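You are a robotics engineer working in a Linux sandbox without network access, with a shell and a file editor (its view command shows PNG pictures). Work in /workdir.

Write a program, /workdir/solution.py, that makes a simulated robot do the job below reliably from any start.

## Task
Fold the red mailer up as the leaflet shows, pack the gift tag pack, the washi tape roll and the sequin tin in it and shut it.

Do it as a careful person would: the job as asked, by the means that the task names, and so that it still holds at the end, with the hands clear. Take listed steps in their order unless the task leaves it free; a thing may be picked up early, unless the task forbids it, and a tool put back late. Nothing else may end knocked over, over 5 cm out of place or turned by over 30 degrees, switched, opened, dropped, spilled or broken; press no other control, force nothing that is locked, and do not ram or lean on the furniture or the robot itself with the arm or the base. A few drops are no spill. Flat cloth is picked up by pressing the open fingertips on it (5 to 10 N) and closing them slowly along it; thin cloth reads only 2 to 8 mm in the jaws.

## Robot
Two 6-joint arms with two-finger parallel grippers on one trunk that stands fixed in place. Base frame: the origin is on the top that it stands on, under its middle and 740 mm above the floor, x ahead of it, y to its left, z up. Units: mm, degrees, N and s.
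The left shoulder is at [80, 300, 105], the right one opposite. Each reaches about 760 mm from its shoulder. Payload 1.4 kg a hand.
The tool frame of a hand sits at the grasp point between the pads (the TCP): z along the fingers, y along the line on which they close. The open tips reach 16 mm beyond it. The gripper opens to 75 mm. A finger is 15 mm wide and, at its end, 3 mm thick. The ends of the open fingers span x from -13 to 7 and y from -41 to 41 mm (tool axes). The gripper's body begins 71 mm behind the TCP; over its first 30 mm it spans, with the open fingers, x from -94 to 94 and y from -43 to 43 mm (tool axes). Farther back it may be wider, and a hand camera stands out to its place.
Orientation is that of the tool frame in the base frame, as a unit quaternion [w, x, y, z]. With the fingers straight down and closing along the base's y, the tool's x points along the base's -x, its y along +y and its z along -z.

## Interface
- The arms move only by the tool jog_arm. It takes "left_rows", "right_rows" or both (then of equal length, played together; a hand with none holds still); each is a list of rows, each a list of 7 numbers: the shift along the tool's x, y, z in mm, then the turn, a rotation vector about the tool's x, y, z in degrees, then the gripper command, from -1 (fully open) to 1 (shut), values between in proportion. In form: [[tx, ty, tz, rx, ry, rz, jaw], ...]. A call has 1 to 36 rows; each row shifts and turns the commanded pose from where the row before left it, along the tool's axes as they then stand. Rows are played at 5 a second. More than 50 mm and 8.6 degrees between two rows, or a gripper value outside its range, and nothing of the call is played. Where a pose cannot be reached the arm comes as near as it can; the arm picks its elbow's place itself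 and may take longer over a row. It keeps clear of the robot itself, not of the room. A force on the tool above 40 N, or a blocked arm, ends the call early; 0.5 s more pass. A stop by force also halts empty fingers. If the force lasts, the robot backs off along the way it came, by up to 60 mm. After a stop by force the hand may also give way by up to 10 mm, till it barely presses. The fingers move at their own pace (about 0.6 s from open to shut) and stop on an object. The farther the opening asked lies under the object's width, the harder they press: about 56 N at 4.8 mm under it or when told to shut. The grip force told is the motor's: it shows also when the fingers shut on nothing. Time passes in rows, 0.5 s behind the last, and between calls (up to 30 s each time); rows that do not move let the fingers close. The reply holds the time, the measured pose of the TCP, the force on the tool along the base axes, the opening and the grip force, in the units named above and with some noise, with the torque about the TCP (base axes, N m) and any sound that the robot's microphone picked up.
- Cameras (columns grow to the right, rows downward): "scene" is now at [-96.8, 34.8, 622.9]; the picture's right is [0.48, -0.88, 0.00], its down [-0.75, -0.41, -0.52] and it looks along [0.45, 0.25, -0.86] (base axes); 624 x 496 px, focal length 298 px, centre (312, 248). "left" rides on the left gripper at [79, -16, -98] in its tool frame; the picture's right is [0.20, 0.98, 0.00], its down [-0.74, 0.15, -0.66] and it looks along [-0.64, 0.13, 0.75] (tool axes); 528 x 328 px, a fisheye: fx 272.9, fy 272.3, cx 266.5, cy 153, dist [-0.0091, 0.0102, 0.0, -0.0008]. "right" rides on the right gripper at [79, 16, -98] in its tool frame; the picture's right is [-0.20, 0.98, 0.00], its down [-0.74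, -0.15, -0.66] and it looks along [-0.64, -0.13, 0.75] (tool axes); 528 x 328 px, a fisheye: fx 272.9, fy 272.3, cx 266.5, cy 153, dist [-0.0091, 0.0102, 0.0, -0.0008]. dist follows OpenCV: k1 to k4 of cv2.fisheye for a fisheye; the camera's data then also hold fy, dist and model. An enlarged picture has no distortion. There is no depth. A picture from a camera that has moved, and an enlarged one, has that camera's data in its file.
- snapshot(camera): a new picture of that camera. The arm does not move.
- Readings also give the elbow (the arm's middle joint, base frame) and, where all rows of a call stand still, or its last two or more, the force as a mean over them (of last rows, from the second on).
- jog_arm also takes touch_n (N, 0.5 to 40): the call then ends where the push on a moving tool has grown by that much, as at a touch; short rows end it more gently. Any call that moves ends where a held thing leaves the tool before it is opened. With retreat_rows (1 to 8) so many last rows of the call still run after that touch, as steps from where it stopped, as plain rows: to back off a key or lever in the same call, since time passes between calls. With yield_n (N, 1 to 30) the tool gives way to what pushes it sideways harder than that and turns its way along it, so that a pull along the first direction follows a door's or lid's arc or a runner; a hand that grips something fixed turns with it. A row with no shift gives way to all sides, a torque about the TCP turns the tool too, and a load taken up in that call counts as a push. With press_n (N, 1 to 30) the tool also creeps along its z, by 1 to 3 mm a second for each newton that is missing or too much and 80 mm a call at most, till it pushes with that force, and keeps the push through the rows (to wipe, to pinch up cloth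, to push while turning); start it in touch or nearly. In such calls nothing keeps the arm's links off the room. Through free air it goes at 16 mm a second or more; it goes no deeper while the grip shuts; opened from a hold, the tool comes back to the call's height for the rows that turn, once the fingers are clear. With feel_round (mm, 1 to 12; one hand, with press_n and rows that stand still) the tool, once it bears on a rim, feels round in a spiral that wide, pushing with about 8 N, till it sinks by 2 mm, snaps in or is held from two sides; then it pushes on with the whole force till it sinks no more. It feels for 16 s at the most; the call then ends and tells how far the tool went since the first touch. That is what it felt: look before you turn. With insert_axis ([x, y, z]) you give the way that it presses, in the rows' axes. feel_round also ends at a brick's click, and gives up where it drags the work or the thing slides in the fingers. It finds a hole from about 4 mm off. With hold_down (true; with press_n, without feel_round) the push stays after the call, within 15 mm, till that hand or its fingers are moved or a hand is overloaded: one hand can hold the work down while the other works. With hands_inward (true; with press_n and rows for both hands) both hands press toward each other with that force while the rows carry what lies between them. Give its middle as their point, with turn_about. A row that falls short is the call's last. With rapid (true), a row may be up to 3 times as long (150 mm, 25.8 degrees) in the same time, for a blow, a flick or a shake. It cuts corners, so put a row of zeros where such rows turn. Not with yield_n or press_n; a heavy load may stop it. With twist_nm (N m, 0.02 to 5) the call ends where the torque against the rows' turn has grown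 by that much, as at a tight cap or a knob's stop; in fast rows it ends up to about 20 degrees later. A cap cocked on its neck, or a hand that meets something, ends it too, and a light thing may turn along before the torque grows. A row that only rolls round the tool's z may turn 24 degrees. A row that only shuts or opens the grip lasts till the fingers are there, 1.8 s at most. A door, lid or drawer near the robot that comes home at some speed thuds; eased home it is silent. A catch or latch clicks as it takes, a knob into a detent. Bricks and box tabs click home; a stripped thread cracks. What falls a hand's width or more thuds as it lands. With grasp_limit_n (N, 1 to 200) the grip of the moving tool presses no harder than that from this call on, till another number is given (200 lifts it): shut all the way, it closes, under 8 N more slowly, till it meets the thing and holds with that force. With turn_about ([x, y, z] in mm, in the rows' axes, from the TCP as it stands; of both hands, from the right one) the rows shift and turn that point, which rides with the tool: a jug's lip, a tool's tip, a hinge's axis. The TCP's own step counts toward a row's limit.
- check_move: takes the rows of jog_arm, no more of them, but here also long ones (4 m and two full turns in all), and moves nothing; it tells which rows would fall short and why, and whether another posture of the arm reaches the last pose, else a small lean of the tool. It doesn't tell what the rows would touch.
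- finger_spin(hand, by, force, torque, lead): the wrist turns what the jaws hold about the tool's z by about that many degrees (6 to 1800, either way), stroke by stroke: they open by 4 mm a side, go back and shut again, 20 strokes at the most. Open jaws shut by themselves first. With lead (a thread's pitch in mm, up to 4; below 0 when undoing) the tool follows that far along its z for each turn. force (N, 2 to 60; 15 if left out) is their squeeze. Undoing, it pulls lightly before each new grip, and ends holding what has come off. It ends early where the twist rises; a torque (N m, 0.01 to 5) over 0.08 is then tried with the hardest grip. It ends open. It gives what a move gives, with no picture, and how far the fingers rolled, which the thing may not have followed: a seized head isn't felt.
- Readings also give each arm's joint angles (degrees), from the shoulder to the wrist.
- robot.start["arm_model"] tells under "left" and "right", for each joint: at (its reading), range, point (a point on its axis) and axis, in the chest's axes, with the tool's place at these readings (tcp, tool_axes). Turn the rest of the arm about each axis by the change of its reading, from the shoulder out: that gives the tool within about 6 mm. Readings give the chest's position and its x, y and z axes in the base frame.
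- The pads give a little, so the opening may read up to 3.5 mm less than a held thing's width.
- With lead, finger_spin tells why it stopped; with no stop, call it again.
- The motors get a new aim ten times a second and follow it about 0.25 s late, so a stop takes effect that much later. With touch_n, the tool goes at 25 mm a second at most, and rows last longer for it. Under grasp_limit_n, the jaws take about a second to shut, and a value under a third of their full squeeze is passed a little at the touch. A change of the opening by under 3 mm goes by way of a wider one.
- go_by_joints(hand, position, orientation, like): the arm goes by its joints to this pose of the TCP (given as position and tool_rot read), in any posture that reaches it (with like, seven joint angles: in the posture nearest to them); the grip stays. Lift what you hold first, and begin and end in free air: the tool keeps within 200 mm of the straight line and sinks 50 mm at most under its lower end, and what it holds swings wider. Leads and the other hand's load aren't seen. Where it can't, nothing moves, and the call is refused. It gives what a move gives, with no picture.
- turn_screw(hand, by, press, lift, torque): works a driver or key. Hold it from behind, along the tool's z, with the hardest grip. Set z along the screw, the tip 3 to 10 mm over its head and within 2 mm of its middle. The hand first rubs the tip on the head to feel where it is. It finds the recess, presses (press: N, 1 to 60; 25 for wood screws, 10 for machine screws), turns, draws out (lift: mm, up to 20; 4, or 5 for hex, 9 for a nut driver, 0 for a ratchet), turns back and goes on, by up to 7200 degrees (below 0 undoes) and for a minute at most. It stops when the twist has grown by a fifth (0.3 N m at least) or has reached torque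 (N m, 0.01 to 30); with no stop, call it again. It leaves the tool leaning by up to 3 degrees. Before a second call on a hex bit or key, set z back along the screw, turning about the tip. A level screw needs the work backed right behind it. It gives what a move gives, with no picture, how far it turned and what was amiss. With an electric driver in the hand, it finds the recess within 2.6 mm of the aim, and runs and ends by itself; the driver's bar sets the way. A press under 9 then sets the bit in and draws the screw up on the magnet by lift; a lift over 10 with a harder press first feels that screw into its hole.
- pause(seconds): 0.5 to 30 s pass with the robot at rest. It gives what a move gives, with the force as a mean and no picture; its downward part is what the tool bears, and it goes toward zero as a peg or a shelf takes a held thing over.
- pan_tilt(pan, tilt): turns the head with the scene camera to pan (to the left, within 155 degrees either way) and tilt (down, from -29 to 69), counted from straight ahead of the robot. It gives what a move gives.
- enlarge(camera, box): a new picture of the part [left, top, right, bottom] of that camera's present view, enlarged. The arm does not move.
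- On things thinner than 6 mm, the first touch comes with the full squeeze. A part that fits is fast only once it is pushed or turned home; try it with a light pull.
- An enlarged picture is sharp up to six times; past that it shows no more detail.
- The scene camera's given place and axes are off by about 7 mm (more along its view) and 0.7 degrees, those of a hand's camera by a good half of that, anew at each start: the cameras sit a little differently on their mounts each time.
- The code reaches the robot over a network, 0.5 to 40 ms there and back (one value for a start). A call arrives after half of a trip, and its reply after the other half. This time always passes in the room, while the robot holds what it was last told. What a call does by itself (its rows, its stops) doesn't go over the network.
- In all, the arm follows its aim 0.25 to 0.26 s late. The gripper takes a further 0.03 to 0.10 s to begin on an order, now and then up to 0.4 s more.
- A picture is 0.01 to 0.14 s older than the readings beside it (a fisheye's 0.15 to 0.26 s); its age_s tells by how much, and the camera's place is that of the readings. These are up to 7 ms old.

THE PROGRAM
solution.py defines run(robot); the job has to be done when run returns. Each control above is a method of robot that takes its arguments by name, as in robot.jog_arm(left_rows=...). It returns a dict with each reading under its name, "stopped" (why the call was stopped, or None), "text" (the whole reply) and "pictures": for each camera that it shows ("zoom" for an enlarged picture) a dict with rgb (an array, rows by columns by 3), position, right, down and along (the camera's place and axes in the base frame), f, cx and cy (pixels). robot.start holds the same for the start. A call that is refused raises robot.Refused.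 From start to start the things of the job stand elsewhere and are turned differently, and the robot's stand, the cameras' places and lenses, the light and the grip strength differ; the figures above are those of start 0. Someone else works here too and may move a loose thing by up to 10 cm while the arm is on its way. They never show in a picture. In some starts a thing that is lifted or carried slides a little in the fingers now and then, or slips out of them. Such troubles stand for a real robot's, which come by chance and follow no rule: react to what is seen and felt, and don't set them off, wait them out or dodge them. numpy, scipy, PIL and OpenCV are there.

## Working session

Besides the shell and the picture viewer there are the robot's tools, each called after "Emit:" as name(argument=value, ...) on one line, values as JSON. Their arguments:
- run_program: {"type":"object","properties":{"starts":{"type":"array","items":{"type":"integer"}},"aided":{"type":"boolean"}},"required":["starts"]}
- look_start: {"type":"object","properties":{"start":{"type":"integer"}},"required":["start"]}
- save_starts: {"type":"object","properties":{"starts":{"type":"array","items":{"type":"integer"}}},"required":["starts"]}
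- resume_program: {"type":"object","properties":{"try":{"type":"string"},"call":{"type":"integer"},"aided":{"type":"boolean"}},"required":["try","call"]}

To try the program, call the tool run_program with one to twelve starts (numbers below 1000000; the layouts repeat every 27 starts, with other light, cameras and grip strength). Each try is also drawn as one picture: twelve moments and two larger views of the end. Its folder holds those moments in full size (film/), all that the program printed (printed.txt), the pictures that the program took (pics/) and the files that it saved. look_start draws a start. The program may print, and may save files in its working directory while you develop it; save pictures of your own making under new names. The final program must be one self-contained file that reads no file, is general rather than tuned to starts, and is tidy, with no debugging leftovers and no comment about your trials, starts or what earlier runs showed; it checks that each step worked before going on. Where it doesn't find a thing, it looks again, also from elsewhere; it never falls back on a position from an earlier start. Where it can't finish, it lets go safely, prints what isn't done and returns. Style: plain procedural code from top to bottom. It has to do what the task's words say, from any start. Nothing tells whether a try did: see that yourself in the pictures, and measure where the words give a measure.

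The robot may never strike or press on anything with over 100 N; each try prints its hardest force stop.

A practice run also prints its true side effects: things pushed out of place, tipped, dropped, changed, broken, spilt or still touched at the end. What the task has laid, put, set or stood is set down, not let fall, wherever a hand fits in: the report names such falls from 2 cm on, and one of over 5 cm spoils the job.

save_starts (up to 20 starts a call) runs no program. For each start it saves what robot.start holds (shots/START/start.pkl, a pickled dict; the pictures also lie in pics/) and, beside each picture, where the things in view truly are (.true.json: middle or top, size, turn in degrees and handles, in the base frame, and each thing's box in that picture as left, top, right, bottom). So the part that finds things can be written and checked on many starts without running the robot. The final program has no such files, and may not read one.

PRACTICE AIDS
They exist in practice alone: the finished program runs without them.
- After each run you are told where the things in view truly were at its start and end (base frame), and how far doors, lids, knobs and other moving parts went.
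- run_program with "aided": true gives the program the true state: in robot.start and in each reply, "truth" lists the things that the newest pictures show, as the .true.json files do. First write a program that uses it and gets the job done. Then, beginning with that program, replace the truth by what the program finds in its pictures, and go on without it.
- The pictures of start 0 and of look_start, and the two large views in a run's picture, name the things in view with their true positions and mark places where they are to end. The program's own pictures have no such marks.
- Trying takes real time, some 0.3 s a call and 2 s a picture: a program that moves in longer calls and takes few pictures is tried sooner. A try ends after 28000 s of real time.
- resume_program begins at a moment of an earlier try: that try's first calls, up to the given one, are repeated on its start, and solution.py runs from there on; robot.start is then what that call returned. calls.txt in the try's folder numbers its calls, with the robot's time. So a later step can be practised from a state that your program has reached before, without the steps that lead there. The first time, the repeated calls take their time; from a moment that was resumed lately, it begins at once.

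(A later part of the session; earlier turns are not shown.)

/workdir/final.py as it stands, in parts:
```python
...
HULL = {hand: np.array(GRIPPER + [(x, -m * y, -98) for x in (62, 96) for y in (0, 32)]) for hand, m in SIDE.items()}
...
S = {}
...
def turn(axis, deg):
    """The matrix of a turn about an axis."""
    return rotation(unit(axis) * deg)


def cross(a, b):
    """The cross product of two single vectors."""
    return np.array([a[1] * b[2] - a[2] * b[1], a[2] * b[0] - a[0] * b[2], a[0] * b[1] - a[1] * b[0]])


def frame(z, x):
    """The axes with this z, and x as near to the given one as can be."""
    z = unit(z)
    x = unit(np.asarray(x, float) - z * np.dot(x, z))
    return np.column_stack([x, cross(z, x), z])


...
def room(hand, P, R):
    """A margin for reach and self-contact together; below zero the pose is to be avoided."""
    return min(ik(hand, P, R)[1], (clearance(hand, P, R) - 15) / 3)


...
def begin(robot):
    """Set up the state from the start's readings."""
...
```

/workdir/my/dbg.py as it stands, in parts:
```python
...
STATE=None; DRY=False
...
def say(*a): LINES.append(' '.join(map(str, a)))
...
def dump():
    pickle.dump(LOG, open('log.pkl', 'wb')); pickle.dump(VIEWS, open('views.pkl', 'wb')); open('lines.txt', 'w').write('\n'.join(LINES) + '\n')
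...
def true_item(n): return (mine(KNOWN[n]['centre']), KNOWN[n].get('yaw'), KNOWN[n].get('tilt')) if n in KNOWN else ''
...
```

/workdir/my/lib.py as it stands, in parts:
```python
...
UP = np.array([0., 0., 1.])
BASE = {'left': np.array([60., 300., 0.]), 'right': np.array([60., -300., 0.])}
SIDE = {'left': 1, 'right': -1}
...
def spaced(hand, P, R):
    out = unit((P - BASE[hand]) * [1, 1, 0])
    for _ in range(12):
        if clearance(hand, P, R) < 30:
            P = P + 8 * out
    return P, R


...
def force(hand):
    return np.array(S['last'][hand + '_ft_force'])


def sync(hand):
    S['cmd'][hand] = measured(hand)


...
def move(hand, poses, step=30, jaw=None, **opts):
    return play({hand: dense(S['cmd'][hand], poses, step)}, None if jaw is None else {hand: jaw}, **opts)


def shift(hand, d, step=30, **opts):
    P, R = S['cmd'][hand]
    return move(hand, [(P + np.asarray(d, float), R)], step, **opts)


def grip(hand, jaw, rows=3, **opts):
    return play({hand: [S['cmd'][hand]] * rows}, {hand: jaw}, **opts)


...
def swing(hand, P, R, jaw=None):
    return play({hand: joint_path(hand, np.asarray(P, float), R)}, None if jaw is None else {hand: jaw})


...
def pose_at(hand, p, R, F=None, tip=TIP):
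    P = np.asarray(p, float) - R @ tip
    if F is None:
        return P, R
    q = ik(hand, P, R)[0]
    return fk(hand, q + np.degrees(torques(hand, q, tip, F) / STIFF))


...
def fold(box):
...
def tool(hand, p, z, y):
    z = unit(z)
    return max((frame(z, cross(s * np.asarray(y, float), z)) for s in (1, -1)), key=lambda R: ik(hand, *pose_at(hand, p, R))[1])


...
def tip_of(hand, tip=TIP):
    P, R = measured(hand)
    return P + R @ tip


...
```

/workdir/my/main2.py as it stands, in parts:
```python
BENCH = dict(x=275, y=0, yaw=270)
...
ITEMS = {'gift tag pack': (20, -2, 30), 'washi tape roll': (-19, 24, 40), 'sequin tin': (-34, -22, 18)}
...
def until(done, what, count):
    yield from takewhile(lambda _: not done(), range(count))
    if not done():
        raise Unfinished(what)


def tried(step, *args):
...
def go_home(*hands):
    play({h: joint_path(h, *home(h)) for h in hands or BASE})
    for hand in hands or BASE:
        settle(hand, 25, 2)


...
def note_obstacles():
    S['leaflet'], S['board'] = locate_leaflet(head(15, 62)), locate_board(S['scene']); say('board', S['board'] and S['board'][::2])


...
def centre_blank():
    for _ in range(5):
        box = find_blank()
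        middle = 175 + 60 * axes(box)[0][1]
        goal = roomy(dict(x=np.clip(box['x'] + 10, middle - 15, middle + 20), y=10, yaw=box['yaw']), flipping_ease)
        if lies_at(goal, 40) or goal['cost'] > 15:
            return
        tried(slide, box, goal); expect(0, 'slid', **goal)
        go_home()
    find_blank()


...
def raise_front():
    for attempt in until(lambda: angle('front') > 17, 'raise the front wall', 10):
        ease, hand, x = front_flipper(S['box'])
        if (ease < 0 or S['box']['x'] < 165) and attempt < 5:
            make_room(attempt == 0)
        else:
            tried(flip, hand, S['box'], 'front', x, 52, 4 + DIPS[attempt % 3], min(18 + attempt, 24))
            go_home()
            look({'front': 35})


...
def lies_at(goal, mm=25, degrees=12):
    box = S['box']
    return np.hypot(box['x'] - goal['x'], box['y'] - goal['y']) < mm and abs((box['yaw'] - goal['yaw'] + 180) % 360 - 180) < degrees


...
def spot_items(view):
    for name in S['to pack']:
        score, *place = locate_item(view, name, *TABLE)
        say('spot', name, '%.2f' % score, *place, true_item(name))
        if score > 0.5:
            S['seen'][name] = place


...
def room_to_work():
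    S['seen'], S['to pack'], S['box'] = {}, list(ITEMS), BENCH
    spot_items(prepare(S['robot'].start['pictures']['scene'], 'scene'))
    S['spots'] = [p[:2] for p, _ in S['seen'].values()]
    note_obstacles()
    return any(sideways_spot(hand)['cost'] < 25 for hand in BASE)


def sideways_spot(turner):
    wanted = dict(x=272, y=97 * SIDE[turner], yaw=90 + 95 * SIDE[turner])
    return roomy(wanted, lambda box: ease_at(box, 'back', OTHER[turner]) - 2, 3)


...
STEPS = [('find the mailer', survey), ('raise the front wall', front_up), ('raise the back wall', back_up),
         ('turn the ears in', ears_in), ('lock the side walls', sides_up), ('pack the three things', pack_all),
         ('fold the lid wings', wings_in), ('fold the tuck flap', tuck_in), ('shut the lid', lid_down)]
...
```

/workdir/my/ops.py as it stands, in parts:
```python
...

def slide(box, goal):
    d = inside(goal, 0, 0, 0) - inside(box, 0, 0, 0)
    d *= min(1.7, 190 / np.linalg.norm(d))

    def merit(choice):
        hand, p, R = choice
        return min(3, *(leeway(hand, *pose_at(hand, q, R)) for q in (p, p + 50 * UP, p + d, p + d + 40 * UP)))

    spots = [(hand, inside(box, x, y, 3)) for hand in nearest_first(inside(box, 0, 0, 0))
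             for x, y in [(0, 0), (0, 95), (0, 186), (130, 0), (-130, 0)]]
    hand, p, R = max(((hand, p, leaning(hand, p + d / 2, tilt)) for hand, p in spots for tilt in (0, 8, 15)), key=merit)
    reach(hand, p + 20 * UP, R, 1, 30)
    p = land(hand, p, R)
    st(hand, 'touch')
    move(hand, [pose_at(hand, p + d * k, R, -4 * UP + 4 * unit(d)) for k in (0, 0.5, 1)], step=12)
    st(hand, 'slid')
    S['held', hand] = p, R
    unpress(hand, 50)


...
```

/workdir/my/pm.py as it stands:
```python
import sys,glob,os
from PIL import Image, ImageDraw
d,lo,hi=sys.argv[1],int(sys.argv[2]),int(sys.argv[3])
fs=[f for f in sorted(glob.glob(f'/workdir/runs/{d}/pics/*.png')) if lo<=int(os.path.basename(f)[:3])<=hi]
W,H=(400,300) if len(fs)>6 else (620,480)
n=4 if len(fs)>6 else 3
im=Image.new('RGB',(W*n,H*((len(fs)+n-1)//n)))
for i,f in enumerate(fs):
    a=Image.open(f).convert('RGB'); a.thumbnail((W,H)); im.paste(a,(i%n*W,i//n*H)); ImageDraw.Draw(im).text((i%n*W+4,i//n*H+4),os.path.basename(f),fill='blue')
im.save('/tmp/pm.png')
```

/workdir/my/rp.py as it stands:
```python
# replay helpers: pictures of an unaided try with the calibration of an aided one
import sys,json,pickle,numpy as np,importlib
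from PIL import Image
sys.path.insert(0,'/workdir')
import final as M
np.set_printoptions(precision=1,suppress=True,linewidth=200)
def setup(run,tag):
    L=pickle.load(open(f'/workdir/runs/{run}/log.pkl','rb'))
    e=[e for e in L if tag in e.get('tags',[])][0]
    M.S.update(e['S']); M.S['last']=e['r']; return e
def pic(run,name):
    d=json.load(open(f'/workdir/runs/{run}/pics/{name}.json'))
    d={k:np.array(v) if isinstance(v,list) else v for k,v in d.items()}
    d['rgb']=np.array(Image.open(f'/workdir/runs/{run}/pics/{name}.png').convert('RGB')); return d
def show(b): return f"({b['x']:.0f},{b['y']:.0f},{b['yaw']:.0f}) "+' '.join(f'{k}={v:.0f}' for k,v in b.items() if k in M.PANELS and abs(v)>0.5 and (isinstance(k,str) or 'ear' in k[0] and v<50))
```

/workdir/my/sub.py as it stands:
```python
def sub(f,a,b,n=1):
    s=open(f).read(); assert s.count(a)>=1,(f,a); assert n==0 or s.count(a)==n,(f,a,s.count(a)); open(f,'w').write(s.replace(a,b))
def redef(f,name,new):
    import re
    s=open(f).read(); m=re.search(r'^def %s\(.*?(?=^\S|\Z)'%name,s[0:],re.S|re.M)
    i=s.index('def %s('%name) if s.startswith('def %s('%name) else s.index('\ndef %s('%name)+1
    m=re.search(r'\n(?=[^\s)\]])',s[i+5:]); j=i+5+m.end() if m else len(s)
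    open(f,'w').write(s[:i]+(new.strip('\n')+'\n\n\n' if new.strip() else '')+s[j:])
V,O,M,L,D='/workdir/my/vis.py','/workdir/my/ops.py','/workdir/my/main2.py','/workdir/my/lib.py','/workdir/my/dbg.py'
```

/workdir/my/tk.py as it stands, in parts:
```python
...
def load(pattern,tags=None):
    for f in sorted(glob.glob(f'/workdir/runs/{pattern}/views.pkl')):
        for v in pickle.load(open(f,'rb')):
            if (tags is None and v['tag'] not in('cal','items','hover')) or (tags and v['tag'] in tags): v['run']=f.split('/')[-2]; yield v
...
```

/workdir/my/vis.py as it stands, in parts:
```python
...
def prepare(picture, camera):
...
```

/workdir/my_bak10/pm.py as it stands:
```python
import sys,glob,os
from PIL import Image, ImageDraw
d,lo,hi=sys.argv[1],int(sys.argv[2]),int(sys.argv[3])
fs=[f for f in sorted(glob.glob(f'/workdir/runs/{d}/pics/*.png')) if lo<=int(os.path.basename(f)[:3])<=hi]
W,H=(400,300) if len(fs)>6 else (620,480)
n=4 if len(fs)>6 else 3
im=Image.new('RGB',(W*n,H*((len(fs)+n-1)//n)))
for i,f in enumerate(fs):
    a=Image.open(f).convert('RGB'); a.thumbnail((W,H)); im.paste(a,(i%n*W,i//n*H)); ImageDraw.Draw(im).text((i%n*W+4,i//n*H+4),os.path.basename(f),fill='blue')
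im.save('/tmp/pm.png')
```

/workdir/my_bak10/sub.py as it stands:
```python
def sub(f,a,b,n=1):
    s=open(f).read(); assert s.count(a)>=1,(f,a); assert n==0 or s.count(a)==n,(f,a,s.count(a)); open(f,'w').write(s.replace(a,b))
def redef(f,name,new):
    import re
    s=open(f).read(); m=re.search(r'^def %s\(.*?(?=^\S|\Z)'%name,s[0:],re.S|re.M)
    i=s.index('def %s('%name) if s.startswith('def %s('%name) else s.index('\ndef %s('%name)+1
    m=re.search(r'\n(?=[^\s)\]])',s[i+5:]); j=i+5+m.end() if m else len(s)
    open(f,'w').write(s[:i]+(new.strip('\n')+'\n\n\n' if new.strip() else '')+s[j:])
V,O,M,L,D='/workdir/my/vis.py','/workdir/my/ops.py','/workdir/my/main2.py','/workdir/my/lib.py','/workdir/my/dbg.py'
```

View /tmp/pm.png

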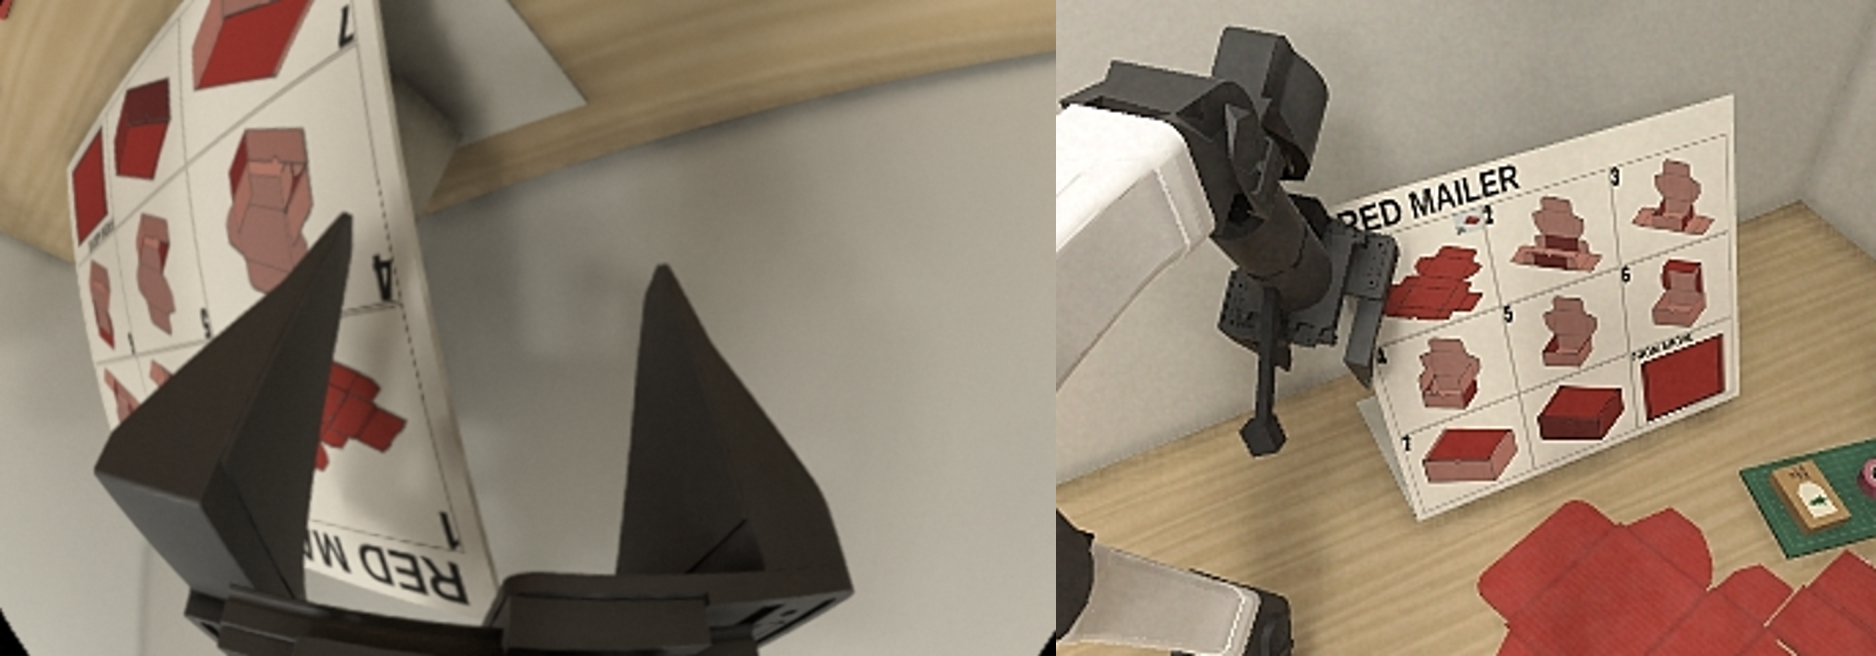

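```bash
cd /workdir && cp -r my my_bak11 && cat > /tmp/e.py <<'E'
exec(open('/workdir/my/sub.py').read())
sub(M,"if (ease < 0 or S['box']['x'] < 165) and attempt < 5:","if (ease < 0 or S['box']['x'] < 165 or S['box']['y'] > 150) and attempt < 5:")
sub(M,"if lies_at(goal, 40) or goal['cost'] > 15:","if lies_at(goal, 40) or goal['cost'] > 15 or goal['y'] > max(box['y'], 80):")
E
python3 /tmp/e.py
cat > /tmp/g.py <<'E'
import sys; sys.path.insert(0,'/workdir/my')
from rp import *
M.S['error']=dict(scene=np.zeros(6), left=M.USUAL_ERROR, right=M.USUAL_ERROR)
st=pickle.load(open('/workdir/shots/12/start.pkl','rb'))
class Rb: start=st
M.begin(Rb)
B=M.turn(M.UP,-48); foot=np.array([418,59,0.]); up=B@[0,.47,.88]; w=B[:,0]; n=B@[0,-.88,.47]
res=[]
for s in (60,100,140,180,220,260,280):
  for a in (-10,0,10,20,30,40,50,60):
    for f in (1,-1):
      z=np.cos(np.radians(a))*w-np.sin(np.radians(a))*up
      R=M.frame(z,M.cross(f*n,z))
      p=foot+B@[-188,6,0]+s*up
      poses=[(p+d*w,R) for d in (-65,0,100,200,300)]
      ease=[M.room('left',*q) for q in poses]
      pts=(p+M.HULL['left']@R.T-foot); body=pts[M.HULL['left'][:,2]<-10]
      inside=np.minimum(body@w+210,300-body@up).max()
      res.append((min(ease),s,a,f,np.round(ease),round(inside),round((pts@B[:,1]).max()),round(pts[:,2].min())))
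for r in sorted(res,key=lambda r:-r[0])[:40]: print(r)
E
python3 /tmp/g.py; grep -n "def room_to_work" -A12 my/main2.py; grep -n "^STEPS" -A40 my/main2.py; cat b.sh
```

```text
(np.float64(19.883714784464345), 100, 50, -1, array([20., 28., 44., 47., 25.]), 58, 163, 76)
(np.float64(17.47304851575251), 140, 30, -1, array([17., 26., 35., 43., 49.]), 27, 174, 93)
(np.float64(16.97786019782043), 100, 40, -1, array([17., 25., 39., 45., 49.]), 39, 157, 77)
(np.float64(15.85111029490659), 140, 20, -1, array([16., 19., 33., 44., 51.]), 21, 170, 73)
(np.float64(15.142384970060467), 60, 50, -1, array([15., 24., 45., 48., 38.]), 58, 144, 41)
(np.float64(13.925771318578114), 140, 40, -1, array([14., 30., 38., 44., 38.]), 39, 176, 112)
(np.float64(13.780126834450115), 100, 30, -1, array([14., 22., 36., 45., 50.]), 27, 155, 58)
(np.float64(12.095183749516073), 60, 40, -1, array([12., 21., 41., 47., 51.]), 39, 138, 42)
(np.float64(11.256619703705255), 180, 20, -1, array([11., 18., 31., 41., 49.]), 21, 188, 108)
(np.float64(11.13404024222975), 100, 20, -1, array([11., 20., 32., 46., 53.]), 21, 151, 38)
(np.float64(8.354332814105897), 60, 30, -1, array([ 8., 18., 36., 46., 52.]), 27, 136, 23)
(np.float64(7.96602622196356), 180, 30, -1, array([ 8., 25., 33., 41., 47.]), 27, 193, 128)
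(np.float64(7.101827712829234), 180, 10, -1, array([ 7., 14., 32., 44., 52.]), 14, 183, 90)
(np.float64(7.04957272809655), 140, 10, -1, array([ 7., 15., 29., 45., 52.]), 14, 164, 55)
(np.float64(6.993153341137315), 100, 10, -1, array([ 7., 14., 22., 36., 44.]), 14, 145, 20)
(np.float64(5.0831516545922755), 60, 20, -1, array([ 5., 16., 25., 43., 55.]), 21, 132, 3)
(np.float64(4.989754002660391), 220, 10, -1, array([ 5., 13., 30., 42., 50.]), 14, 201, 125)
(np.float64(4.406162764052098), 180, 40, -1, array([ 4., 22., 37., 43., 22.]), 34, 195, 148)
(np.float64(2.6827808230574512), 60, 10, -1, array([ 3.,  6., 16., 26., 35.]), 14, 126, -16)
(np.float64(2.2520098803902684), 60, 60, -1, array([19., 27., 42., 40.,  2.]), 76, 149, 39)
(np.float64(2.027839459611812), 220, 20, -1, array([ 2., 18., 29., 40., 47.]), 21, 207, 144)
(np.float64(0.32061823926753696), 140, 50, -1, array([10., 23., 36., 39.,  0.]), 53, 182, 111)
(np.float64(-1.4120927022260474), 220, 30, -1, array([-1., 24., 32., 40., 34.]), 27, 211, 163)
(np.float64(-4.004150305345021), 260, 10, -1, array([-4., 12., 28., 40., 48.]), -1, 220, 160)
(np.float64(-7.2666262603319325), 260, 20, -1, array([-7., 17., 28., 38., 42.]), -1, 226, 179)
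(np.float64(-8.566952105687932), 280, 10, -1, array([-9., 12., 27., 39., 47.]), -20, 230, 178)
(np.float64(-11.11064309870558), 260, 30, -1, array([-11.,  13.,  31.,  38.,  12.]), -1, 230, 199)
(np.float64(-12.089331235805076), 280, 20, -1, array([-12.,  17.,  27.,  37.,  35.]), -21, 235, 196)
(np.float64(-16.132965737838322), 220, 40, -1, array([ -5.,  11.,  31.,  37., -16.]), 34, 214, 183)
(np.float64(-16.28643436018126), 280, 30, -1, array([-16.,   7.,  30.,  37., -15.]), -21, 240, 216)
(np.float64(-25.594847716853952), 100, 60, -1, array([ 16.,  24.,  32.,  30., -26.]), 76, 167, 74)
(np.float64(-30.071044522492663), 180, 50, -1, array([  1.,  12.,  25.,  26., -30.]), 41, 200, 146)
(np.float64(-33.893730179198116), 60, 0, -1, array([-34., -25., -11.,   2.,  16.]), 7, 119, -32)
(np.float64(-33.893730179198116), 100, 0, -1, array([-34.,   1.,   5.,  13.,  24.]), 7, 137, 3)
(np.float64(-33.893730179198116), 140, 0, -1, array([-34.,  10.,  19.,  23.,  32.]), 7, 156, 39)
(np.float64(-33.893730179198144), 140, 0, 1, array([ -4., -34., -34., -34., -34.]), 7, 145, 18)
(np.float64(-33.893730179198144), 180, 0, 1, array([-16., -34., -34., -34., -34.]), 7, 164, 53)
(np.float64(-33.893730179198144), 220, 0, 1, array([-27., -34., -34., -34., -34.]), 7, 183, 89)
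(np.float64(-36.66688716843896), 260, 0, 1, array([-37., -34., -34., -34., -34.]), 7, 202, 124)
(np.float64(-38.65962666889757), 180, 0, -1, array([-39.,  15.,  27.,  33.,  40.]), 7, 175, 74)
432:def room_to_work():
433-    S['seen'], S['to pack'], S['box'] = {}, list(ITEMS), BENCH
434-    spot_items(prepare(S['robot'].start['pictures']['scene'], 'scene'))
435-    S['spots'] = [p[:2] for p, _ in S['seen'].values()]
436-    note_obstacles()
437-    return any(sideways_spot(hand)['cost'] < 25 for hand in BASE)
438-
439-
440-def sideways_spot(turner):
441-    wanted = dict(x=272, y=97 * SIDE[turner], yaw=90 + 95 * SIDE[turner])
442-    return roomy(wanted, lambda box: ease_at(box, 'back', OTHER[turner]) - 2, 3)
443-
444-
522:STEPS = [('find the mailer', survey), ('raise the front wall', front_up), ('raise the back wall', back_up),
523-         ('turn the ears in', ears_in), ('lock the side walls', sides_up), ('pack the three things', pack_all),
524-         ('fold the lid wings', wings_in), ('fold the tuck flap', tuck_in), ('shut the lid', lid_down)]
525-
526-
527-def run(robot):
528-    begin(robot)
529-    left = list(STEPS)
530-    if STATE: left = [step for step in STEPS if step[1].__name__ in STAGES.split()]
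531-    if not STATE and not room_to_work():
532-        print('The leaflet or the board leaves no room to fold. Not done:', ', '.join(what for what, _ in left)); say('NOT DONE no room'); dump()
533-        return
534-    try:
535-        while left:
536-            what, step = left[0]
537-            for _ in attempts(what):
538-                if tried(step):
539-                    break
540-                if step is not survey:
541-                    find_again()
542-            del left[0]
543-        print('The mailer is folded, packed and shut.')
544-    except Exception as trouble:
545-        say('NOT DONE', trouble); say(traceback.format_exc() * (not isinstance(trouble, Unfinished)))
546-        clear_hands()
547-        print(f'Could not {trouble}.' if isinstance(trouble, Unfinished) else repr(trouble), 'Not done:', ', '.join(what for what, _ in left))
548-    dump()
#!/bin/bash
cd /workdir; cat "$@" > solution.py; python3 -c "import solution"
```

```bash
cd /workdir && cat > /tmp/e.py <<'E'
exec(open('/workdir/my/sub.py').read())
sub(O,"def slide(box, goal):",'''def slide_leaflet(hand, goal):
    foot, B = S['leaflet']
    way, up = SIDE[hand] * B[:, 0], B @ [0, 0.47, 0.88]
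    p = foot + 6 * B[:, 1] - 182 * way + 140 * up
    R = tool(hand, p, 0.94 * way - 0.34 * up, cross(way, up))
    if np.linalg.norm(tip_of(hand) - p) < 100:
        move(hand, [spaced(hand, S['cmd'][hand][0] - 70 * way, S['cmd'][hand][1])], jaw=-1)
    swing(hand, *pose_at(hand, p - 80 * way, R), jaw=-1); say('LEAF by', tip_of(hand), force(hand), true_item('mailer leaflet'))
    move(hand, [pose_at(hand, p, R)], step=15)
    gap = grip(hand, 1, 5, grasp_limit_n=20)[hand + '_width']; say('LEAF grip', gap, tip_of(hand), force(hand), true_item('mailer leaflet'))
    if 0.8 < gap < 15:
        shift(hand, goal - foot + 2 * UP, step=10); say('LEAF slid', S['last'][hand + '_width'], tip_of(hand), force(hand), true_item('mailer leaflet'))
    sync(hand)
    grip(hand, -1, grasp_limit_n=200)
    shift(hand, -75 * way, step=20)


def slide(box, goal):''')
redef(M,'room_to_work','''
def take_stock():
    S['seen'], S['to pack'], S['box'] = {}, list(ITEMS), BENCH
    spot_items(prepare(S['robot'].start['pictures']['scene'], 'scene'))
    S['spots'] = [p[:2] for p, _ in S['seen'].values()]
    note_obstacles()


def cramped():
    return all(sideways_spot(hand)['cost'] >= 25 for hand in BASE)


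def move_leaflet(hand, goal):
    there = lambda: S['leaflet'] and np.linalg.norm(S['leaflet'][0] - goal) < 25
    for _ in until(there, 'move the leaflet', 3):
        if S['leaflet']:
            tried(slide_leaflet, hand, goal)
        note_obstacles(); say('LEAF', S['leaflet'] and S['leaflet'][0], goal, true_item('mailer leaflet'))


def leaflet_away():
    foot, B = S.setdefault('leaflet stood', S['leaflet'])
    hand = 'left' if foot @ B[:, 0] > 0 else 'right'
    move_leaflet(hand, foot + 285 * SIDE[hand] * B[:, 0])


def leaflet_back():
    foot, B = S['leaflet stood']
    note_obstacles()
    move_leaflet('left' if foot @ B[:, 0] > 0 else 'right', foot)
''')
sub(M,'''    if not STATE and not room_to_work():
        print('The leaflet or the board leaves no room to fold. Not done:', ', '.join(what for what, _ in left)); say('NOT DONE no room'); dump()
        return
''','''    if not STATE: take_stock()
    if not STATE and S['leaflet'] and cramped():
        left = [('move the leaflet aside', leaflet_away), *left, ('put the leaflet back', leaflet_back)]
''')
E
python3 /tmp/e.py; grep -n "STATE" my/tidy.py | head; cat > /tmp/stages.py <<'E'
STEPS[:] = [('home', lambda: go_home())]
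E
./b.sh my/lib.py my/vis.py my/dbg.py my/ops.py my/main2.py /tmp/stages.py; python3 my/undef.py; grep -n "def force" -A3 my/*.py | head -5; grep -n "def note_obstacles" -A4 my/main2.py
```

```text
13:cut("    if STATE: left = [step for step in STEPS if step[1].__name__ in STAGES.split()]\n")
14:cut("not STATE and ")
undefined run STAGES
my/lib.py:186:def force(hand):
my/lib.py-187-    return np.array(S['last'][hand + '_ft_force'])
my/lib.py-188-
my/lib.py-189-
147:def note_obstacles():
148-    S['leaflet'], S['board'] = locate_leaflet(head(15, 62)), locate_board(S['scene']); say('board', S['board'] and S['board'][::2])
149-
150-
151-def front_flipper(box):
```

Emit:
run_program(starts=[12,39,66], aided=true)

```text
start 12: the program ran to its end; ended at 56 s after 47 calls; force stops 0; side effects: none; picture: runs/095_start12/film.png
truly, at the start (base frame, mm): red mailer middle [140.0, -163.0, 2.0], turned -30.0 degrees; gift tag pack middle [418.0, -184.0, 14.0], turned 35.0 degrees; red mailer inside top [142.0, -160.0, 3.0], turned -30.0 degrees; washi tape roll middle [465.0, -260.0, 14.0], turned 32.0 degrees; sequin tin middle [513.0, -337.0, 14.0], turned 32.0 degrees; small kit board middle [465.0, -260.0, 3.0], turned 32.0 degrees; red mailer right inner wall middle [316.0, -264.0, 2.0], turned to 0.0 degrees (shut 90.0, open 0.0); red mailer right wall top middle [285.0, -246.0, 2.0], turned to 0.0 degrees (shut 90.0, open 0.0); red mailer right outer wall middle [254.0, -228.0, 2.0], turned to 0.0 degrees (shut 90.0, open 0.0); red mailer right back ear middle [293.0, -144.0, 2.0], turned to 0.0 degrees (shut 90.0, open 0.0); red mailer right front ear middle [201.0, -305.0, 2.0], turned to -0.0 degrees (shut 90.0, open 0.0); mailer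 leaflet middle [490.0, 124.0, 133.0], turned -48.0 degrees; red mailer right lid wing middle [330.0, -56.0, 2.0], turned to 0.0 degrees (shut 90.0, open 0.0); red mailer tuck flap middle [277.0, 76.0, 2.0], turned to -0.0 degrees (shut 90.0, open 0.0); red mailer back wall middle [187.0, -82.0, 2.0], turned to -0.0 degrees (shut 90.0, open 0.0); red mailer front wall middle [94.0, -245.0, 2.0], turned to 0.0 degrees (shut 90.0, open 0.0)
truly, at the end (base frame, mm): red mailer middle [140.0, -163.0, 2.0], turned -30.0 degrees; gift tag pack middle [418.0, -184.0, 14.0], turned 35.0 degrees; red mailer inside top [142.0, -160.0, 3.0], turned -30.0 degrees; washi tape roll middle [465.0, -260.0, 14.0], turned 32.0 degrees; sequin tin middle [513.0, -337.0, 14.0], turned 32.0 degrees; red mailer right inner wall middle [316.0, -264.0, 2.0], turned to 0.0 degrees (shut 90.0, open 0.0); red mailer right wall top middle [285.0, -246.0, 2.0], turned to 0.0 degrees (shut 90.0, open 0.0); red mailer right outer wall middle [254.0, -228.0, 2.0], turned to 0.0 degrees (shut 90.0, open 0.0); red mailer right front ear middle [201.0, -305.0, 2.0], turned to -0.0 degrees (shut 90.0, open 0.0); red mailer right back ear middle [293.0, -144.0, 2.0], turned to 0.0 degrees (shut 90.0, open 0.0); small kit board middle [465.0, -260.0, 3.0], turned 32.0 degrees; red mailer front wall middle [94.0, -245.0, 2.0], turned to 0.0 degrees (shut 90.0, open 0.0); red mailer back wall middle [187.0, -82.0, 2.0], turned to -0.0 degrees (shut 90.0, open 0.0); red mailer right lid wing middle [330.0, -56.0, 2.0], turned to 0.0 degrees (shut 90.0, open 0.0); red mailer tuck flap middle [277.0, 76.0, 2.0], turned to -0.0 degrees (shut 90.0, open 0.0); mailer leaflet middle [490.0, 124.0, 133.0],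 turned -48.0 degrees
truly, parts that move: red mailer right inner wall turns from 90 (shut) to 0 (open) degrees: 0 at the start, 0 to 0 on the way, 0 at the end; red mailer right wall top turns from 90 (shut) to 0 (open) degrees: 0 at the start, 0 to 0 on the way, 0 at the end; red mailer right outer wall turns from 90 (shut) to 0 (open) degrees: 0 at the start, 0 to 0 on the way, 0 at the end; red mailer right back ear turns from 90 (shut) to 0 (open) degrees: 0 at the start, 0 to 0 on the way, 0 at the end; red mailer right front ear turns from 90 (shut) to 0 (open) degrees: -0 at the start, -0 to -0 on the way, -0 at the end; red mailer right lid wing turns from 90 (shut) to 0 (open) degrees: 0 at the start, 0 to 0 on the way, 0 at the end; red mailer tuck flap turns from 90 (shut) to 0 (open) degrees: -0 at the start, -0 to -0 on the way, -0 at the end; red mailer back wall turns from 90 (shut) to 0 (open) degrees: -0 at the start, -0 to -0 on the way, -0 at the end
Could not move the leaflet. Not done: move the leaflet aside, home, put the leaflet back

start 39: the program ran to its end; ended at 62 s after 22 calls; force stops 0; side effects: none; picture: runs/095_start39/film.png
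truly, at the start (base frame, mm): red mailer middle [140.0, -163.0, 2.0], turned -30.0 degrees; gift tag pack middle [418.0, -184.0, 14.0], turned 35.0 degrees; red mailer inside top [142.0, -160.0, 3.0], turned -30.0 degrees; washi tape roll middle [465.0, -260.0, 14.0], turned 32.0 degrees; sequin tin middle [513.0, -337.0, 14.0], turned 32.0 degrees; small kit board middle [465.0, -260.0, 3.0], turned 32.0 degrees; red mailer right inner wall middle [316.0, -264.0, 2.0], turned to 0.0 degrees (shut 90.0, open 0.0); red mailer right wall top middle [285.0, -246.0, 2.0], turned to 0.0 degrees (shut 90.0, open 0.0); red mailer right outer wall middle [254.0, -228.0, 2.0], turned to 0.0 degrees (shut 90.0, open 0.0); red mailer right back ear middle [293.0, -144.0, 2.0], turned to 0.0 degrees (shut 90.0, open 0.0); red mailer right front ear middle [201.0, -305.0, 2.0], turned to -0.0 degrees (shut 90.0, open 0.0); mailer leaflet middle [490.0, 124.0, 133.0], turned -48.0 degrees; red mailer right lid wing middle [330.0, -56.0, 2.0], turned to 0.0 degrees (shut 90.0, open 0.0); red mailer tuck flap middle [277.0, 76.0, 2.0], turned to -0.0 degrees (shut 90.0, open 0.0); red mailer back wall middle [187.0, -82.0, 2.0], turned to -0.0 degrees (shut 90.0, open 0.0); red mailer front wall middle [94.0, -245.0, 2.0], turned to 0.0 degrees (shut 90.0, open 0.0)
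truly, at the end (base frame, mm): red mailer middle [140.0, -163.0, 2.0], turned -30.0 degrees; gift tag pack middle [418.0, -184.0, 14.0], turned 35.0 degrees; red mailer inside top [142.0, -160.0, 3.0], turned -30.0 degrees; washi tape roll middle [465.0, -260.0, 14.0], turned 32.0 degrees; sequin tin middle [513.0, -337.0, 14.0], turned 32.0 degrees; red mailer right inner wall middle [316.0, -264.0, 2.0], turned to 0.0 degrees (shut 90.0, open 0.0); red mailer right wall top middle [285.0, -246.0, 2.0], turned to 0.0 degrees (shut 90.0, open 0.0); red mailer right outer wall middle [254.0, -228.0, 2.0], turned to 0.0 degrees (shut 90.0, open 0.0); red mailer right front ear middle [201.0, -305.0, 2.0], turned to -0.0 degrees (shut 90.0, open 0.0); red mailer right back ear middle [293.0, -144.0, 2.0], turned to 0.0 degrees (shut 90.0, open 0.0); small kit board middle [465.0, -260.0, 3.0], turned 32.0 degrees; red mailer front wall middle [94.0, -245.0, 2.0], turned to 0.0 degrees (shut 90.0, open 0.0); red mailer tuck flap middle [277.0, 76.0, 2.0], turned to -0.0 degrees (shut 90.0, open 0.0); mailer leaflet middle [490.0, 114.0, 133.0], turned -46.0 degrees; red mailer back wall middle [187.0, -82.0, 2.0], turned to -0.0 degrees (shut 90.0, open 0.0); red mailer right lid wing middle [330.0, -56.0, 2.0], turned to 0.0 degrees (shut 90.0, open 0.0)
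truly, parts that move: red mailer right inner wall turns from 90 (shut) to 0 (open) degrees: 0 at the start, 0 to 0 on the way, 0 at the end; red mailer right wall top turns from 90 (shut) to 0 (open) degrees: 0 at the start, 0 to 0 on the way, 0 at the end; red mailer right outer wall turns from 90 (shut) to 0 (open) degrees: 0 at the start, 0 to 0 on the way, 0 at the end; red mailer right back ear turns from 90 (shut) to 0 (open) degrees: 0 at the start, 0 to 0 on the way, 0 at the end; red mailer right front ear turns from 90 (shut) to 0 (open) degrees: -0 at the start, -0 to -0 on the way, -0 at the end; red mailer right lid wing turns from 90 (shut) to 0 (open) degrees: 0 at the start, 0 to 0 on the way, 0 at the end; red mailer tuck flap turns from 90 (shut) to 0 (open) degrees: -0 at the start, -0 to -0 on the way, -0 at the end; red mailer back wall turns from 90 (shut) to 0 (open) degrees: -0 at the start, -0 to -0 on the way, -0 at the end
The mailer is folded, packed and shut.

start 66: the program ran to its end; ended at 98 s after 42 calls; force stops 0; side effects: none; picture: runs/095_start66/film.png
truly, at the start (base frame, mm): red mailer middle [140.0, -163.0, 2.0], turned -30.0 degrees; gift tag pack middle [418.0, -184.0, 14.0], turned 35.0 degrees; red mailer inside top [142.0, -160.0, 3.0], turned -30.0 degrees; washi tape roll middle [465.0, -260.0, 14.0], turned 32.0 degrees; sequin tin middle [513.0, -337.0, 14.0], turned 32.0 degrees; small kit board middle [465.0, -260.0, 3.0], turned 32.0 degrees; red mailer right inner wall middle [316.0, -264.0, 2.0], turned to 0.0 degrees (shut 90.0, open 0.0); red mailer right wall top middle [285.0, -246.0, 2.0], turned to 0.0 degrees (shut 90.0, open 0.0); red mailer right outer wall middle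 [254.0, -228.0, 2.0], turned to 0.0 degrees (shut 90.0, open 0.0); red mailer right back ear middle [293.0, -144.0, 2.0], turned to 0.0 degrees (shut 90.0, open 0.0); red mailer right front ear middle [201.0, -305.0, 2.0], turned to -0.0 degrees (shut 90.0, open 0.0); mailer leaflet middle [490.0, 124.0, 133.0], turned -48.0 degrees; red mailer right lid wing middle [330.0, -56.0, 2.0], turned to 0.0 degrees (shut 90.0, open 0.0); red mailer tuck flap middle [277.0, 76.0, 2.0], turned to -0.0 degrees (shut 90.0, open 0.0); red mailer back wall middle [187.0, -82.0, 2.0], turned to -0.0 degrees (shut 90.0, open 0.0); red mailer front wall middle [94.0, -245.0, 2.0], turned to 0.0 degrees (shut 90.0, open 0.0)
truly, at the end (base frame, mm): red mailer middle [140.0, -163.0, 2.0], turned -30.0 degrees; gift tag pack middle [418.0, -184.0, 14.0], turned 35.0 degrees; red mailer inside top [142.0, -160.0, 3.0], turned -30.0 degrees; washi tape roll middle [465.0, -260.0, 14.0], turned 32.0 degrees; sequin tin middle [513.0, -337.0, 14.0], turned 32.0 degrees; red mailer right inner wall middle [316.0, -264.0, 2.0], turned to 0.0 degrees (shut 90.0, open 0.0); red mailer right wall top middle [285.0, -246.0, 2.0], turned to 0.0 degrees (shut 90.0, open 0.0); red mailer right outer wall middle [254.0, -228.0, 2.0], turned to 0.0 degrees (shut 90.0, open 0.0); red mailer right front ear middle [201.0, -305.0, 2.0], turned to -0.0 degrees (shut 90.0, open 0.0); red mailer right back ear middle [293.0, -144.0, 2.0], turned to 0.0 degrees (shut 90.0, open 0.0); small kit board middle [465.0, -260.0, 3.0], turned 32.0 degrees; red mailer front wall middle [94.0, -245.0, 2.0], turned to 0.0 degrees (shut 90.0, open 0.0); red mailer tuck flap middle [277.0, 76.0, 2.0], turned to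 -0.0 degrees (shut 90.0, open 0.0); red mailer back wall middle [187.0, -82.0, 2.0], turned to -0.0 degrees (shut 90.0, open 0.0); red mailer right lid wing middle [330.0, -56.0, 2.0], turned to 0.0 degrees (shut 90.0, open 0.0); red mailer left lid wing middle [136.0, 54.0, 2.0], turned to 0.0 degrees (shut 90.0, open 0.0)
truly, parts that move: red mailer right inner wall turns from 90 (shut) to 0 (open) degrees: 0 at the start, 0 to 0 on the way, 0 at the end; red mailer right wall top turns from 90 (shut) to 0 (open) degrees: 0 at the start, 0 to 0 on the way, 0 at the end; red mailer right outer wall turns from 90 (shut) to 0 (open) degrees: 0 at the start, 0 to 0 on the way, 0 at the end; red mailer right back ear turns from 90 (shut) to 0 (open) degrees: 0 at the start, 0 to 0 on the way, 0 at the end; red mailer right front ear turns from 90 (shut) to 0 (open) degrees: -0 at the start, -0 to -0 on the way, -0 at the end; red mailer right lid wing turns from 90 (shut) to 0 (open) degrees: 0 at the start, 0 to 0 on the way, 0 at the end; red mailer tuck flap turns from 90 (shut) to 0 (open) degrees: -0 at the start, -0 to -0 on the way, -0 at the end; red mailer back wall turns from 90 (shut) to 0 (open) degrees: -0 at the start, -0 to -0 on the way, -0 at the end
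Could not move the leaflet. Not done: put the leaflet back
```

```bash
cd /workdir && for s in 12 39 66; do echo == $s; grep -v "^spot\|^ROOMY" runs/095_start$s/lines.txt | cut -c1-220; done; python3 my/pm.py 095_start66 0 300
```

```text
== 12
leaflet 1.0 [426.   64.4   0. ] -50
board (array([ 470.1, -264.8,    0. ]), array([ 59.3, 139.3]))
STOP stopped in row 15 (left hand): the arm was blocked; the commanded pose is now the measured one []
SETBACK slide_leaflet stopped in row 15 (left hand): the arm was blocked; the commanded pose is now the measured one
UNREACH right 2 3 (array([  0.5,  30.1,  51.5, 100. ,   0.5,   0.7]), np.float64(-12.025803012382937))
UNREACH right 0 1 (array([  0.5,  39.3,  37. , 105.5,   0.5,   0.7]), np.float64(-17.503467200772008))
UNREACH right 0 15 (array([  0.5,  35.7,  42.1, 102.8,   0.4,   0.7]), np.float64(-14.81257664482358))
leaflet 1.0 [425.9  64.5   0. ] -50
board (array([ 470.5, -264.9,    0. ]), array([ 59. , 140.3]))
LEAF [425.9  64.5   0. ] [ 608.7 -154.4    0. ] (array([490., 124., 133.]), -48.0, 0)
UNREACH left 2 3 (array([ 54.6,  12. , 112.4, 106.3, -58.1, 117. ]), np.float64(-18.25037013142729))
STOP stopped in row 3 (left hand): the arm was blocked; the commanded pose is now the measured one []
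SETBACK slide_leaflet stopped in row 3 (left hand): the arm was blocked; the commanded pose is now the measured one
UNREACH left 0 1 (array([ 46.2,   5.9, 116.3,  90.8, -63.1, 106.1]), np.float64(-2.761160134991499))
UNREACH left 0 3 (array([ 46.2,   5.9, 116.3,  90.8, -63.1, 106.1]), np.float64(-2.761160134991499))
UNREACH left 2 3 (array([ 59.5,  13.7, 104.2, 111.7, -54.2, 125.4]), np.float64(-23.713984014053267))
STOP None ['row 1 (row 1: joint 4 at its end (1 is at the shoulder); short by 38.0 mm and 8.0 degrees)']
UNREACH left 0 1 (array([ 46.2,   6. , 116.4,  90.8, -63.1, 106.2]), np.float64(-2.8129981818626106))
UNREACH left 0 21 (array([ 44. ,   4.8, 115.8,  90.3, -60.1, 101.2]), np.float64(-2.299831106464893))
STOP None ['row 1 (row 1: joint 4 at its end (1 is at the shoulder); short by 9.0 mm and 5.0 degrees)']
UNREACH left 0 21 (array([ 44. ,   4.7, 115.8,  90. , -60.1, 100.9]), np.float64(-2.043144610907518))
STOP None ['row 1 (row 1: joint 4 at its end (1 is at the shoulder); short by 10.0 mm and 5.0 degrees)']
UNREACH left 0 21 (array([ 44. ,   4.7, 115.8,  90. , -60.1, 100.9]), np.float64(-2.043144610907518))
STOP None ['row 1 (row 1: joint 4 at its end (1 is at the shoulder); short by 9.0 mm and 5.0 degrees)']
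UNREACH left 0 21 (array([ 44. ,   4.6, 115.8,  90. , -60.1, 100.8]), np.float64(-1.98954764357876))
STOP None ['row 1 (row 1: joint 4 at its end (1 is at the shoulder); short by 9.0 mm and 5.0 degrees)']
UNREACH left 0 21 (array([ 44. ,   4.6, 115.8,  90. , -60.1, 100.8]), np.float64(-1.98954764357876))
STOP None ['row 1 (row 1: joint 4 at its end (1 is at the shoulder); short by 10.0 mm and 5.0 degrees)']
UNREACH left 0 21 (array([ 44. ,   4.6, 115.8,  90. , -60.1, 100.8]), np.float64(-2.0011295552234145))
STOP None ['row 1 (row 1: joint 4 at its end (1 is at the shoulder); short by 9.0 mm and 5.0 degrees)']
leaflet 1.0 [425.9  64.7   0. ] -50
board (array([ 470.1, -265.5,    0. ]), array([ 59.7, 139.9]))
LEAF [425.9  64.7   0. ] [ 608.7 -154.4    0. ] (array([490., 124., 133.]), -48.0, 0)
STOP stopped in row 2 (left hand): the arm was blocked; the commanded pose is now the measured one []
SETBACK slide_leaflet stopped in row 2 (left hand): the arm was blocked; the commanded pose is now the measured one
UNREACH left 0 1 (array([ 44.5,   6. , 116.5,  90.6, -65.4, 101.1]), np.float64(-2.644615414441205))
UNREACH left 0 3 (array([ 44.5,   6. , 116.5,  90.6, -65.4, 101.1]), np.float64(-2.644615414441205))
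UNREACH left 2 3 (array([ 58.2,  14. , 105. , 112.4, -56.1, 121.8]), np.float64(-24.406608008930405))
STOP stopped in row 3 (left hand): the arm was blocked (forearm on something outside); the commanded pose is now the measured one ['row 3 (row 3: joint 4, 6 at its end (1 is at the shoulder); short by 26.0 mm and 2.0 deg
UNREACH left 0 1 (array([ 45.8,   6. , 116.4,  90.8, -61.4, 110. ]), np.float64(-2.828767399008001))
UNREACH left 0 22 (array([ 43.7,   4.9, 115.8,  90.3, -58.6, 105. ]), np.float64(-2.3067865750764724))
STOP None ['row 1 (row 1: joint 4 at its end (1 is at the shoulder); short by 9.0 mm and 5.0 degrees)']
UNREACH left 0 22 (array([ 43.7,   4.7, 115.8,  90.1, -58.5, 104.8]), np.float64(-2.083849985599258))
STOP None ['row 1 (row 1: joint 4 at its end (1 is at the shoulder); short by 9.0 mm and 5.0 degrees)']
UNREACH left 0 22 (array([ 43.7,   4.7, 115.8,  90.1, -58.5, 104.8]), np.float64(-2.083849985599258))
STOP None ['row 1 (row 1: joint 4 at its end (1 is at the shoulder); short by 9.0 mm and 5.0 degrees)']
UNREACH left 0 22 (array([ 43.7,   4.6, 115.9,  89.9, -58.5, 104.6]), np.float64(-1.9420834882973708))
STOP None ['row 1 (row 1: joint 4 at its end (1 is at the shoulder); short by 9.0 mm and 5.0 degrees)']
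UNREACH left 0 22 (array([ 43.7,   4.7, 115.9,  89.9, -58.5, 104.6]), np.float64(-1.930466280294283))
STOP None ['row 1 (row 1: joint 4 at its end (1 is at the shoulder); short by 9.0 mm and 5.0 degrees)']
UNREACH left 0 22 (array([ 43.7,   4.7, 115.9,  89.9, -58.5, 104.6]), np.float64(-1.930466280294283))
STOP None ['row 1 (row 1: joint 4 at its end (1 is at the shoulder); short by 8.0 mm and 5.0 degrees)']
leaflet 1.0 [425.8  64.7   0. ] -50
board (array([ 470.2, -265.1,    0. ]), array([ 59.3, 140.3]))
LEAF [425.8  64.7   0. ] [ 608.7 -154.4    0. ] (array([490., 124., 133.]), -48.0, 0)
NOT DONE move the leaflet

UNREACH left 0 1 (array([ 45.7,   5.8, 116.4,  90.5, -61.3, 109.6]), np.float64(-2.5075737867757084))
UNREACH left 0 3 (array([ 45.7,   5.8, 116.4,  90.5, -61.3, 109.6]), np.float64(-2.5075737867757084))
UNREACH left 2 3 (array([ 58.7,  13.4, 103.8, 111. , -52.7, 127.9]), np.float64(-22.9589972951907))
STOP None ['row 1 (row 1: joint 4 at its end (1 is at the shoulder); short by 38.0 mm and 8.0 degrees)']
UNREACH left 0 1 (array([ 45.7,   5.8, 116.5,  90.4, -61.3, 109.7]), np.float64(-2.418967970540521))
UNREACH left 0 21 (array([ 43.5,   4.6, 115.9,  89.9, -58.4, 104.5]), np.float64(-1.8873363044268956))
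STOP None ['row 1 (row 1: joint 4 at its end (1 is at the shoulder); short by 9.0 mm and 5.0 degrees)']
UNREACH left 0 21 (array([ 43.6,   4.5, 115.9,  89.6, -58.4, 104.2]), np.float64(-1.6343483454385819))
STOP None ['row 1 (row 1: joint 4 at its end (1 is at the shoulder); short by 9.0 mm and 5.0 degrees)']
UNREACH left 0 21 (array([ 43.6,   4.5, 115.9,  89.6, -58.4, 104.2]), np.float64(-1.6343483454385819))
STOP None ['row 1 (row 1: joint 4 at its end (1 is at the shoulder); short by 9.0 mm and 5.0 degrees)']
UNREACH left 0 21 (array([ 43.6,   4.5, 115.9,  89.6, -58.4, 104.2]), np.float64(-1.6343483454385819))
STOP None ['row 1 (row 1: joint 4 at its end (1 is at the shoulder); short by 9.0 mm and 5.0 degrees)']
UNREACH left 0 21 (array([ 43.6,   4.5, 115.9,  89.6, -58.4, 104.2]), np.float64(-1.6453270148511194))
STOP None ['row 1 (row 1: joint 4 at its end (1 is at the shoulder); short by 9.0 mm and 5.0 degrees)']
UNREACH left 0 21 (array([ 43.6,   4.5, 115.9,  89.6, -58.4, 104.2]), np.float64(-1.6453270148511194))
STOP None ['row 1 (row 1: joint 4 at its end (1 is at the shoulder); short by 10.0 mm and 5.0 degrees)']
== 39
leaflet 1.0 [414.6  55.1   0. ] -48
board (array([ 472.8, -268.7,    0. ]), array([ 57.4, 139.8]))
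LEAF by [292.9 298.2 124. ] [ 0.2 -0.2  0.9] (array([490., 124., 133.]), -48.0, 0)
LEAF grip 2.9 [344.  235.8 124.3] [-0.5  1.4 -0.7] (array([489., 124., 133.]), -48.0, 0)
LEAF slid 2.9 [530.5  29.7 121.1] [-4.5  2.4 -1.4] (array([681., -81., 134.]), -46.0, 1)
leaflet 1.0 [ 607.6 -145.4    0. ] -46
board (array([ 472.5, -268.6,    0. ]), array([ 57.3, 140.1]))
LEAF [ 607.6 -145.4    0. ] [ 605.3 -156.7    0. ] (array([682., -80., 133.]), -47.0, 0)
leaflet 1.0 [ 607.7 -145.5    0. ] -46
board (array([ 472.6, -268.6,    0. ]), array([ 57.3, 140.5]))
LEAF by [487.8  93.1 132. ] [ 0.9 -0.2  0.9] (array([682., -80., 133.]), -47.0, 0)
LEAF grip 2.9 [537.1  30.9 133. ] [-0.6  1.5  0.2] (array([680., -83., 136.]), -47.0, 2)
LEAF slid 3.0 [347.  225.1 134.1] [ 1.6 -4.1  3.2] (array([490., 114., 133.]), -46.0, 0)
leaflet 0.98 [416.3  43.6   0. ] -46
board (array([ 472.7, -268.8,    0. ]), array([ 57.3, 140.3]))
LEAF [416.3  43.6   0. ] [414.6  55.1   0. ] (array([490., 114., 133.]), -46.0, 0)
== 66
leaflet 0.94 [387.3  68.5   0. ] -48
board (array([ 436. , -246.3,    0. ]), array([ 56.4, 133.2]))
UNREACH left 17 18 (array([ 49. ,   2.8, 124.7,  95.6, -65.8, 106.2]), np.float64(-7.610680815562844))
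LEAF by [279.2 324.3 112. ] [0.  0.4 0.3] (array([490., 124., 133.]), -48.0, 0)
UNREACH left 0 6 (array([ 45.4,   0.6, 125.6,  90.4, -68.1,  99.1]), np.float64(-2.400936033560228))
LEAF grip 2.9 [320.6 252.3 123.7] [-0.6  0.   0.3] (array([485., 121., 133.]), -47.0, 0)
LEAF slid 2.9 [502.2  41.9 120.8] [-2.6  1.  -1.2] (array([673., -89., 133.]), -47.0, 0)
leaflet 0.93 [ 556.8 -136.1    0. ] -46
board (array([ 435.2, -246.1,    0. ]), array([ 55.6, 134.1]))
LEAF [ 556.8 -136.1    0. ] [ 576.3 -144.9    0. ] (array([673., -89., 133.]), -47.0, 0)
leaflet 0.93 [ 556.6 -136.     0. ] -46
board (array([ 434.5, -244.3,    0. ]), array([ 55.7, 132.1]))
LEAF by [437.2 102.1 129.9] [-0.5  0.1  1.4] (array([673., -89., 133.]), -47.0, 0)
LEAF grip 0.0 [487.4  44.3 128.1] [-1.5  1.6 -0.2] (array([673., -89., 133.]), -47.0, 0)
leaflet 0.93 [ 556.9 -135.7    0. ] -46
board (array([ 434.8, -244.5,    0. ]), array([ 56.4, 132.1]))
LEAF [ 556.9 -135.7    0. ] [387.3  68.5   0. ] (array([673., -89., 133.]), -47.0, 0)
LEAF by [427.5 103.2 121.5] [-3.   1.3 -0.3] (array([673., -89., 133.]), -47.0, 0)
LEAF grip 0.0 [483.6  46.  122.7] [-1.   1.5  0.4] (array([673., -89., 133.]), -47.0, 0)
leaflet 0.93 [ 557.1 -135.6    0. ] -46
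board (array([ 434.2, -244. ,    0. ]), array([ 55.8, 131.7]))
LEAF [ 557.1 -135.6    0. ] [387.3  68.5   0. ] (array([673., -89., 133.]), -47.0, 0)
LEAF by [425.9 102.2 122.7] [-0.6  0.6  0.3] (array([673., -89., 133.]), -47.0, 0)
LEAF grip 0.0 [482.6  43.2 122.4] [-0.5  0.5  0.3] (array([673., -89., 133.]), -47.0, 0)
leaflet 0.93 [ 557.  -135.6    0. ] -46
board (array([ 434.3, -244.3,    0. ]), array([ 55.8, 132.1]))
LEAF [ 557.  -135.6    0. ] [387.3  68.5   0. ] (array([673., -89., 133.]), -47.0, 0)
NOT DONE move the leaflet
```

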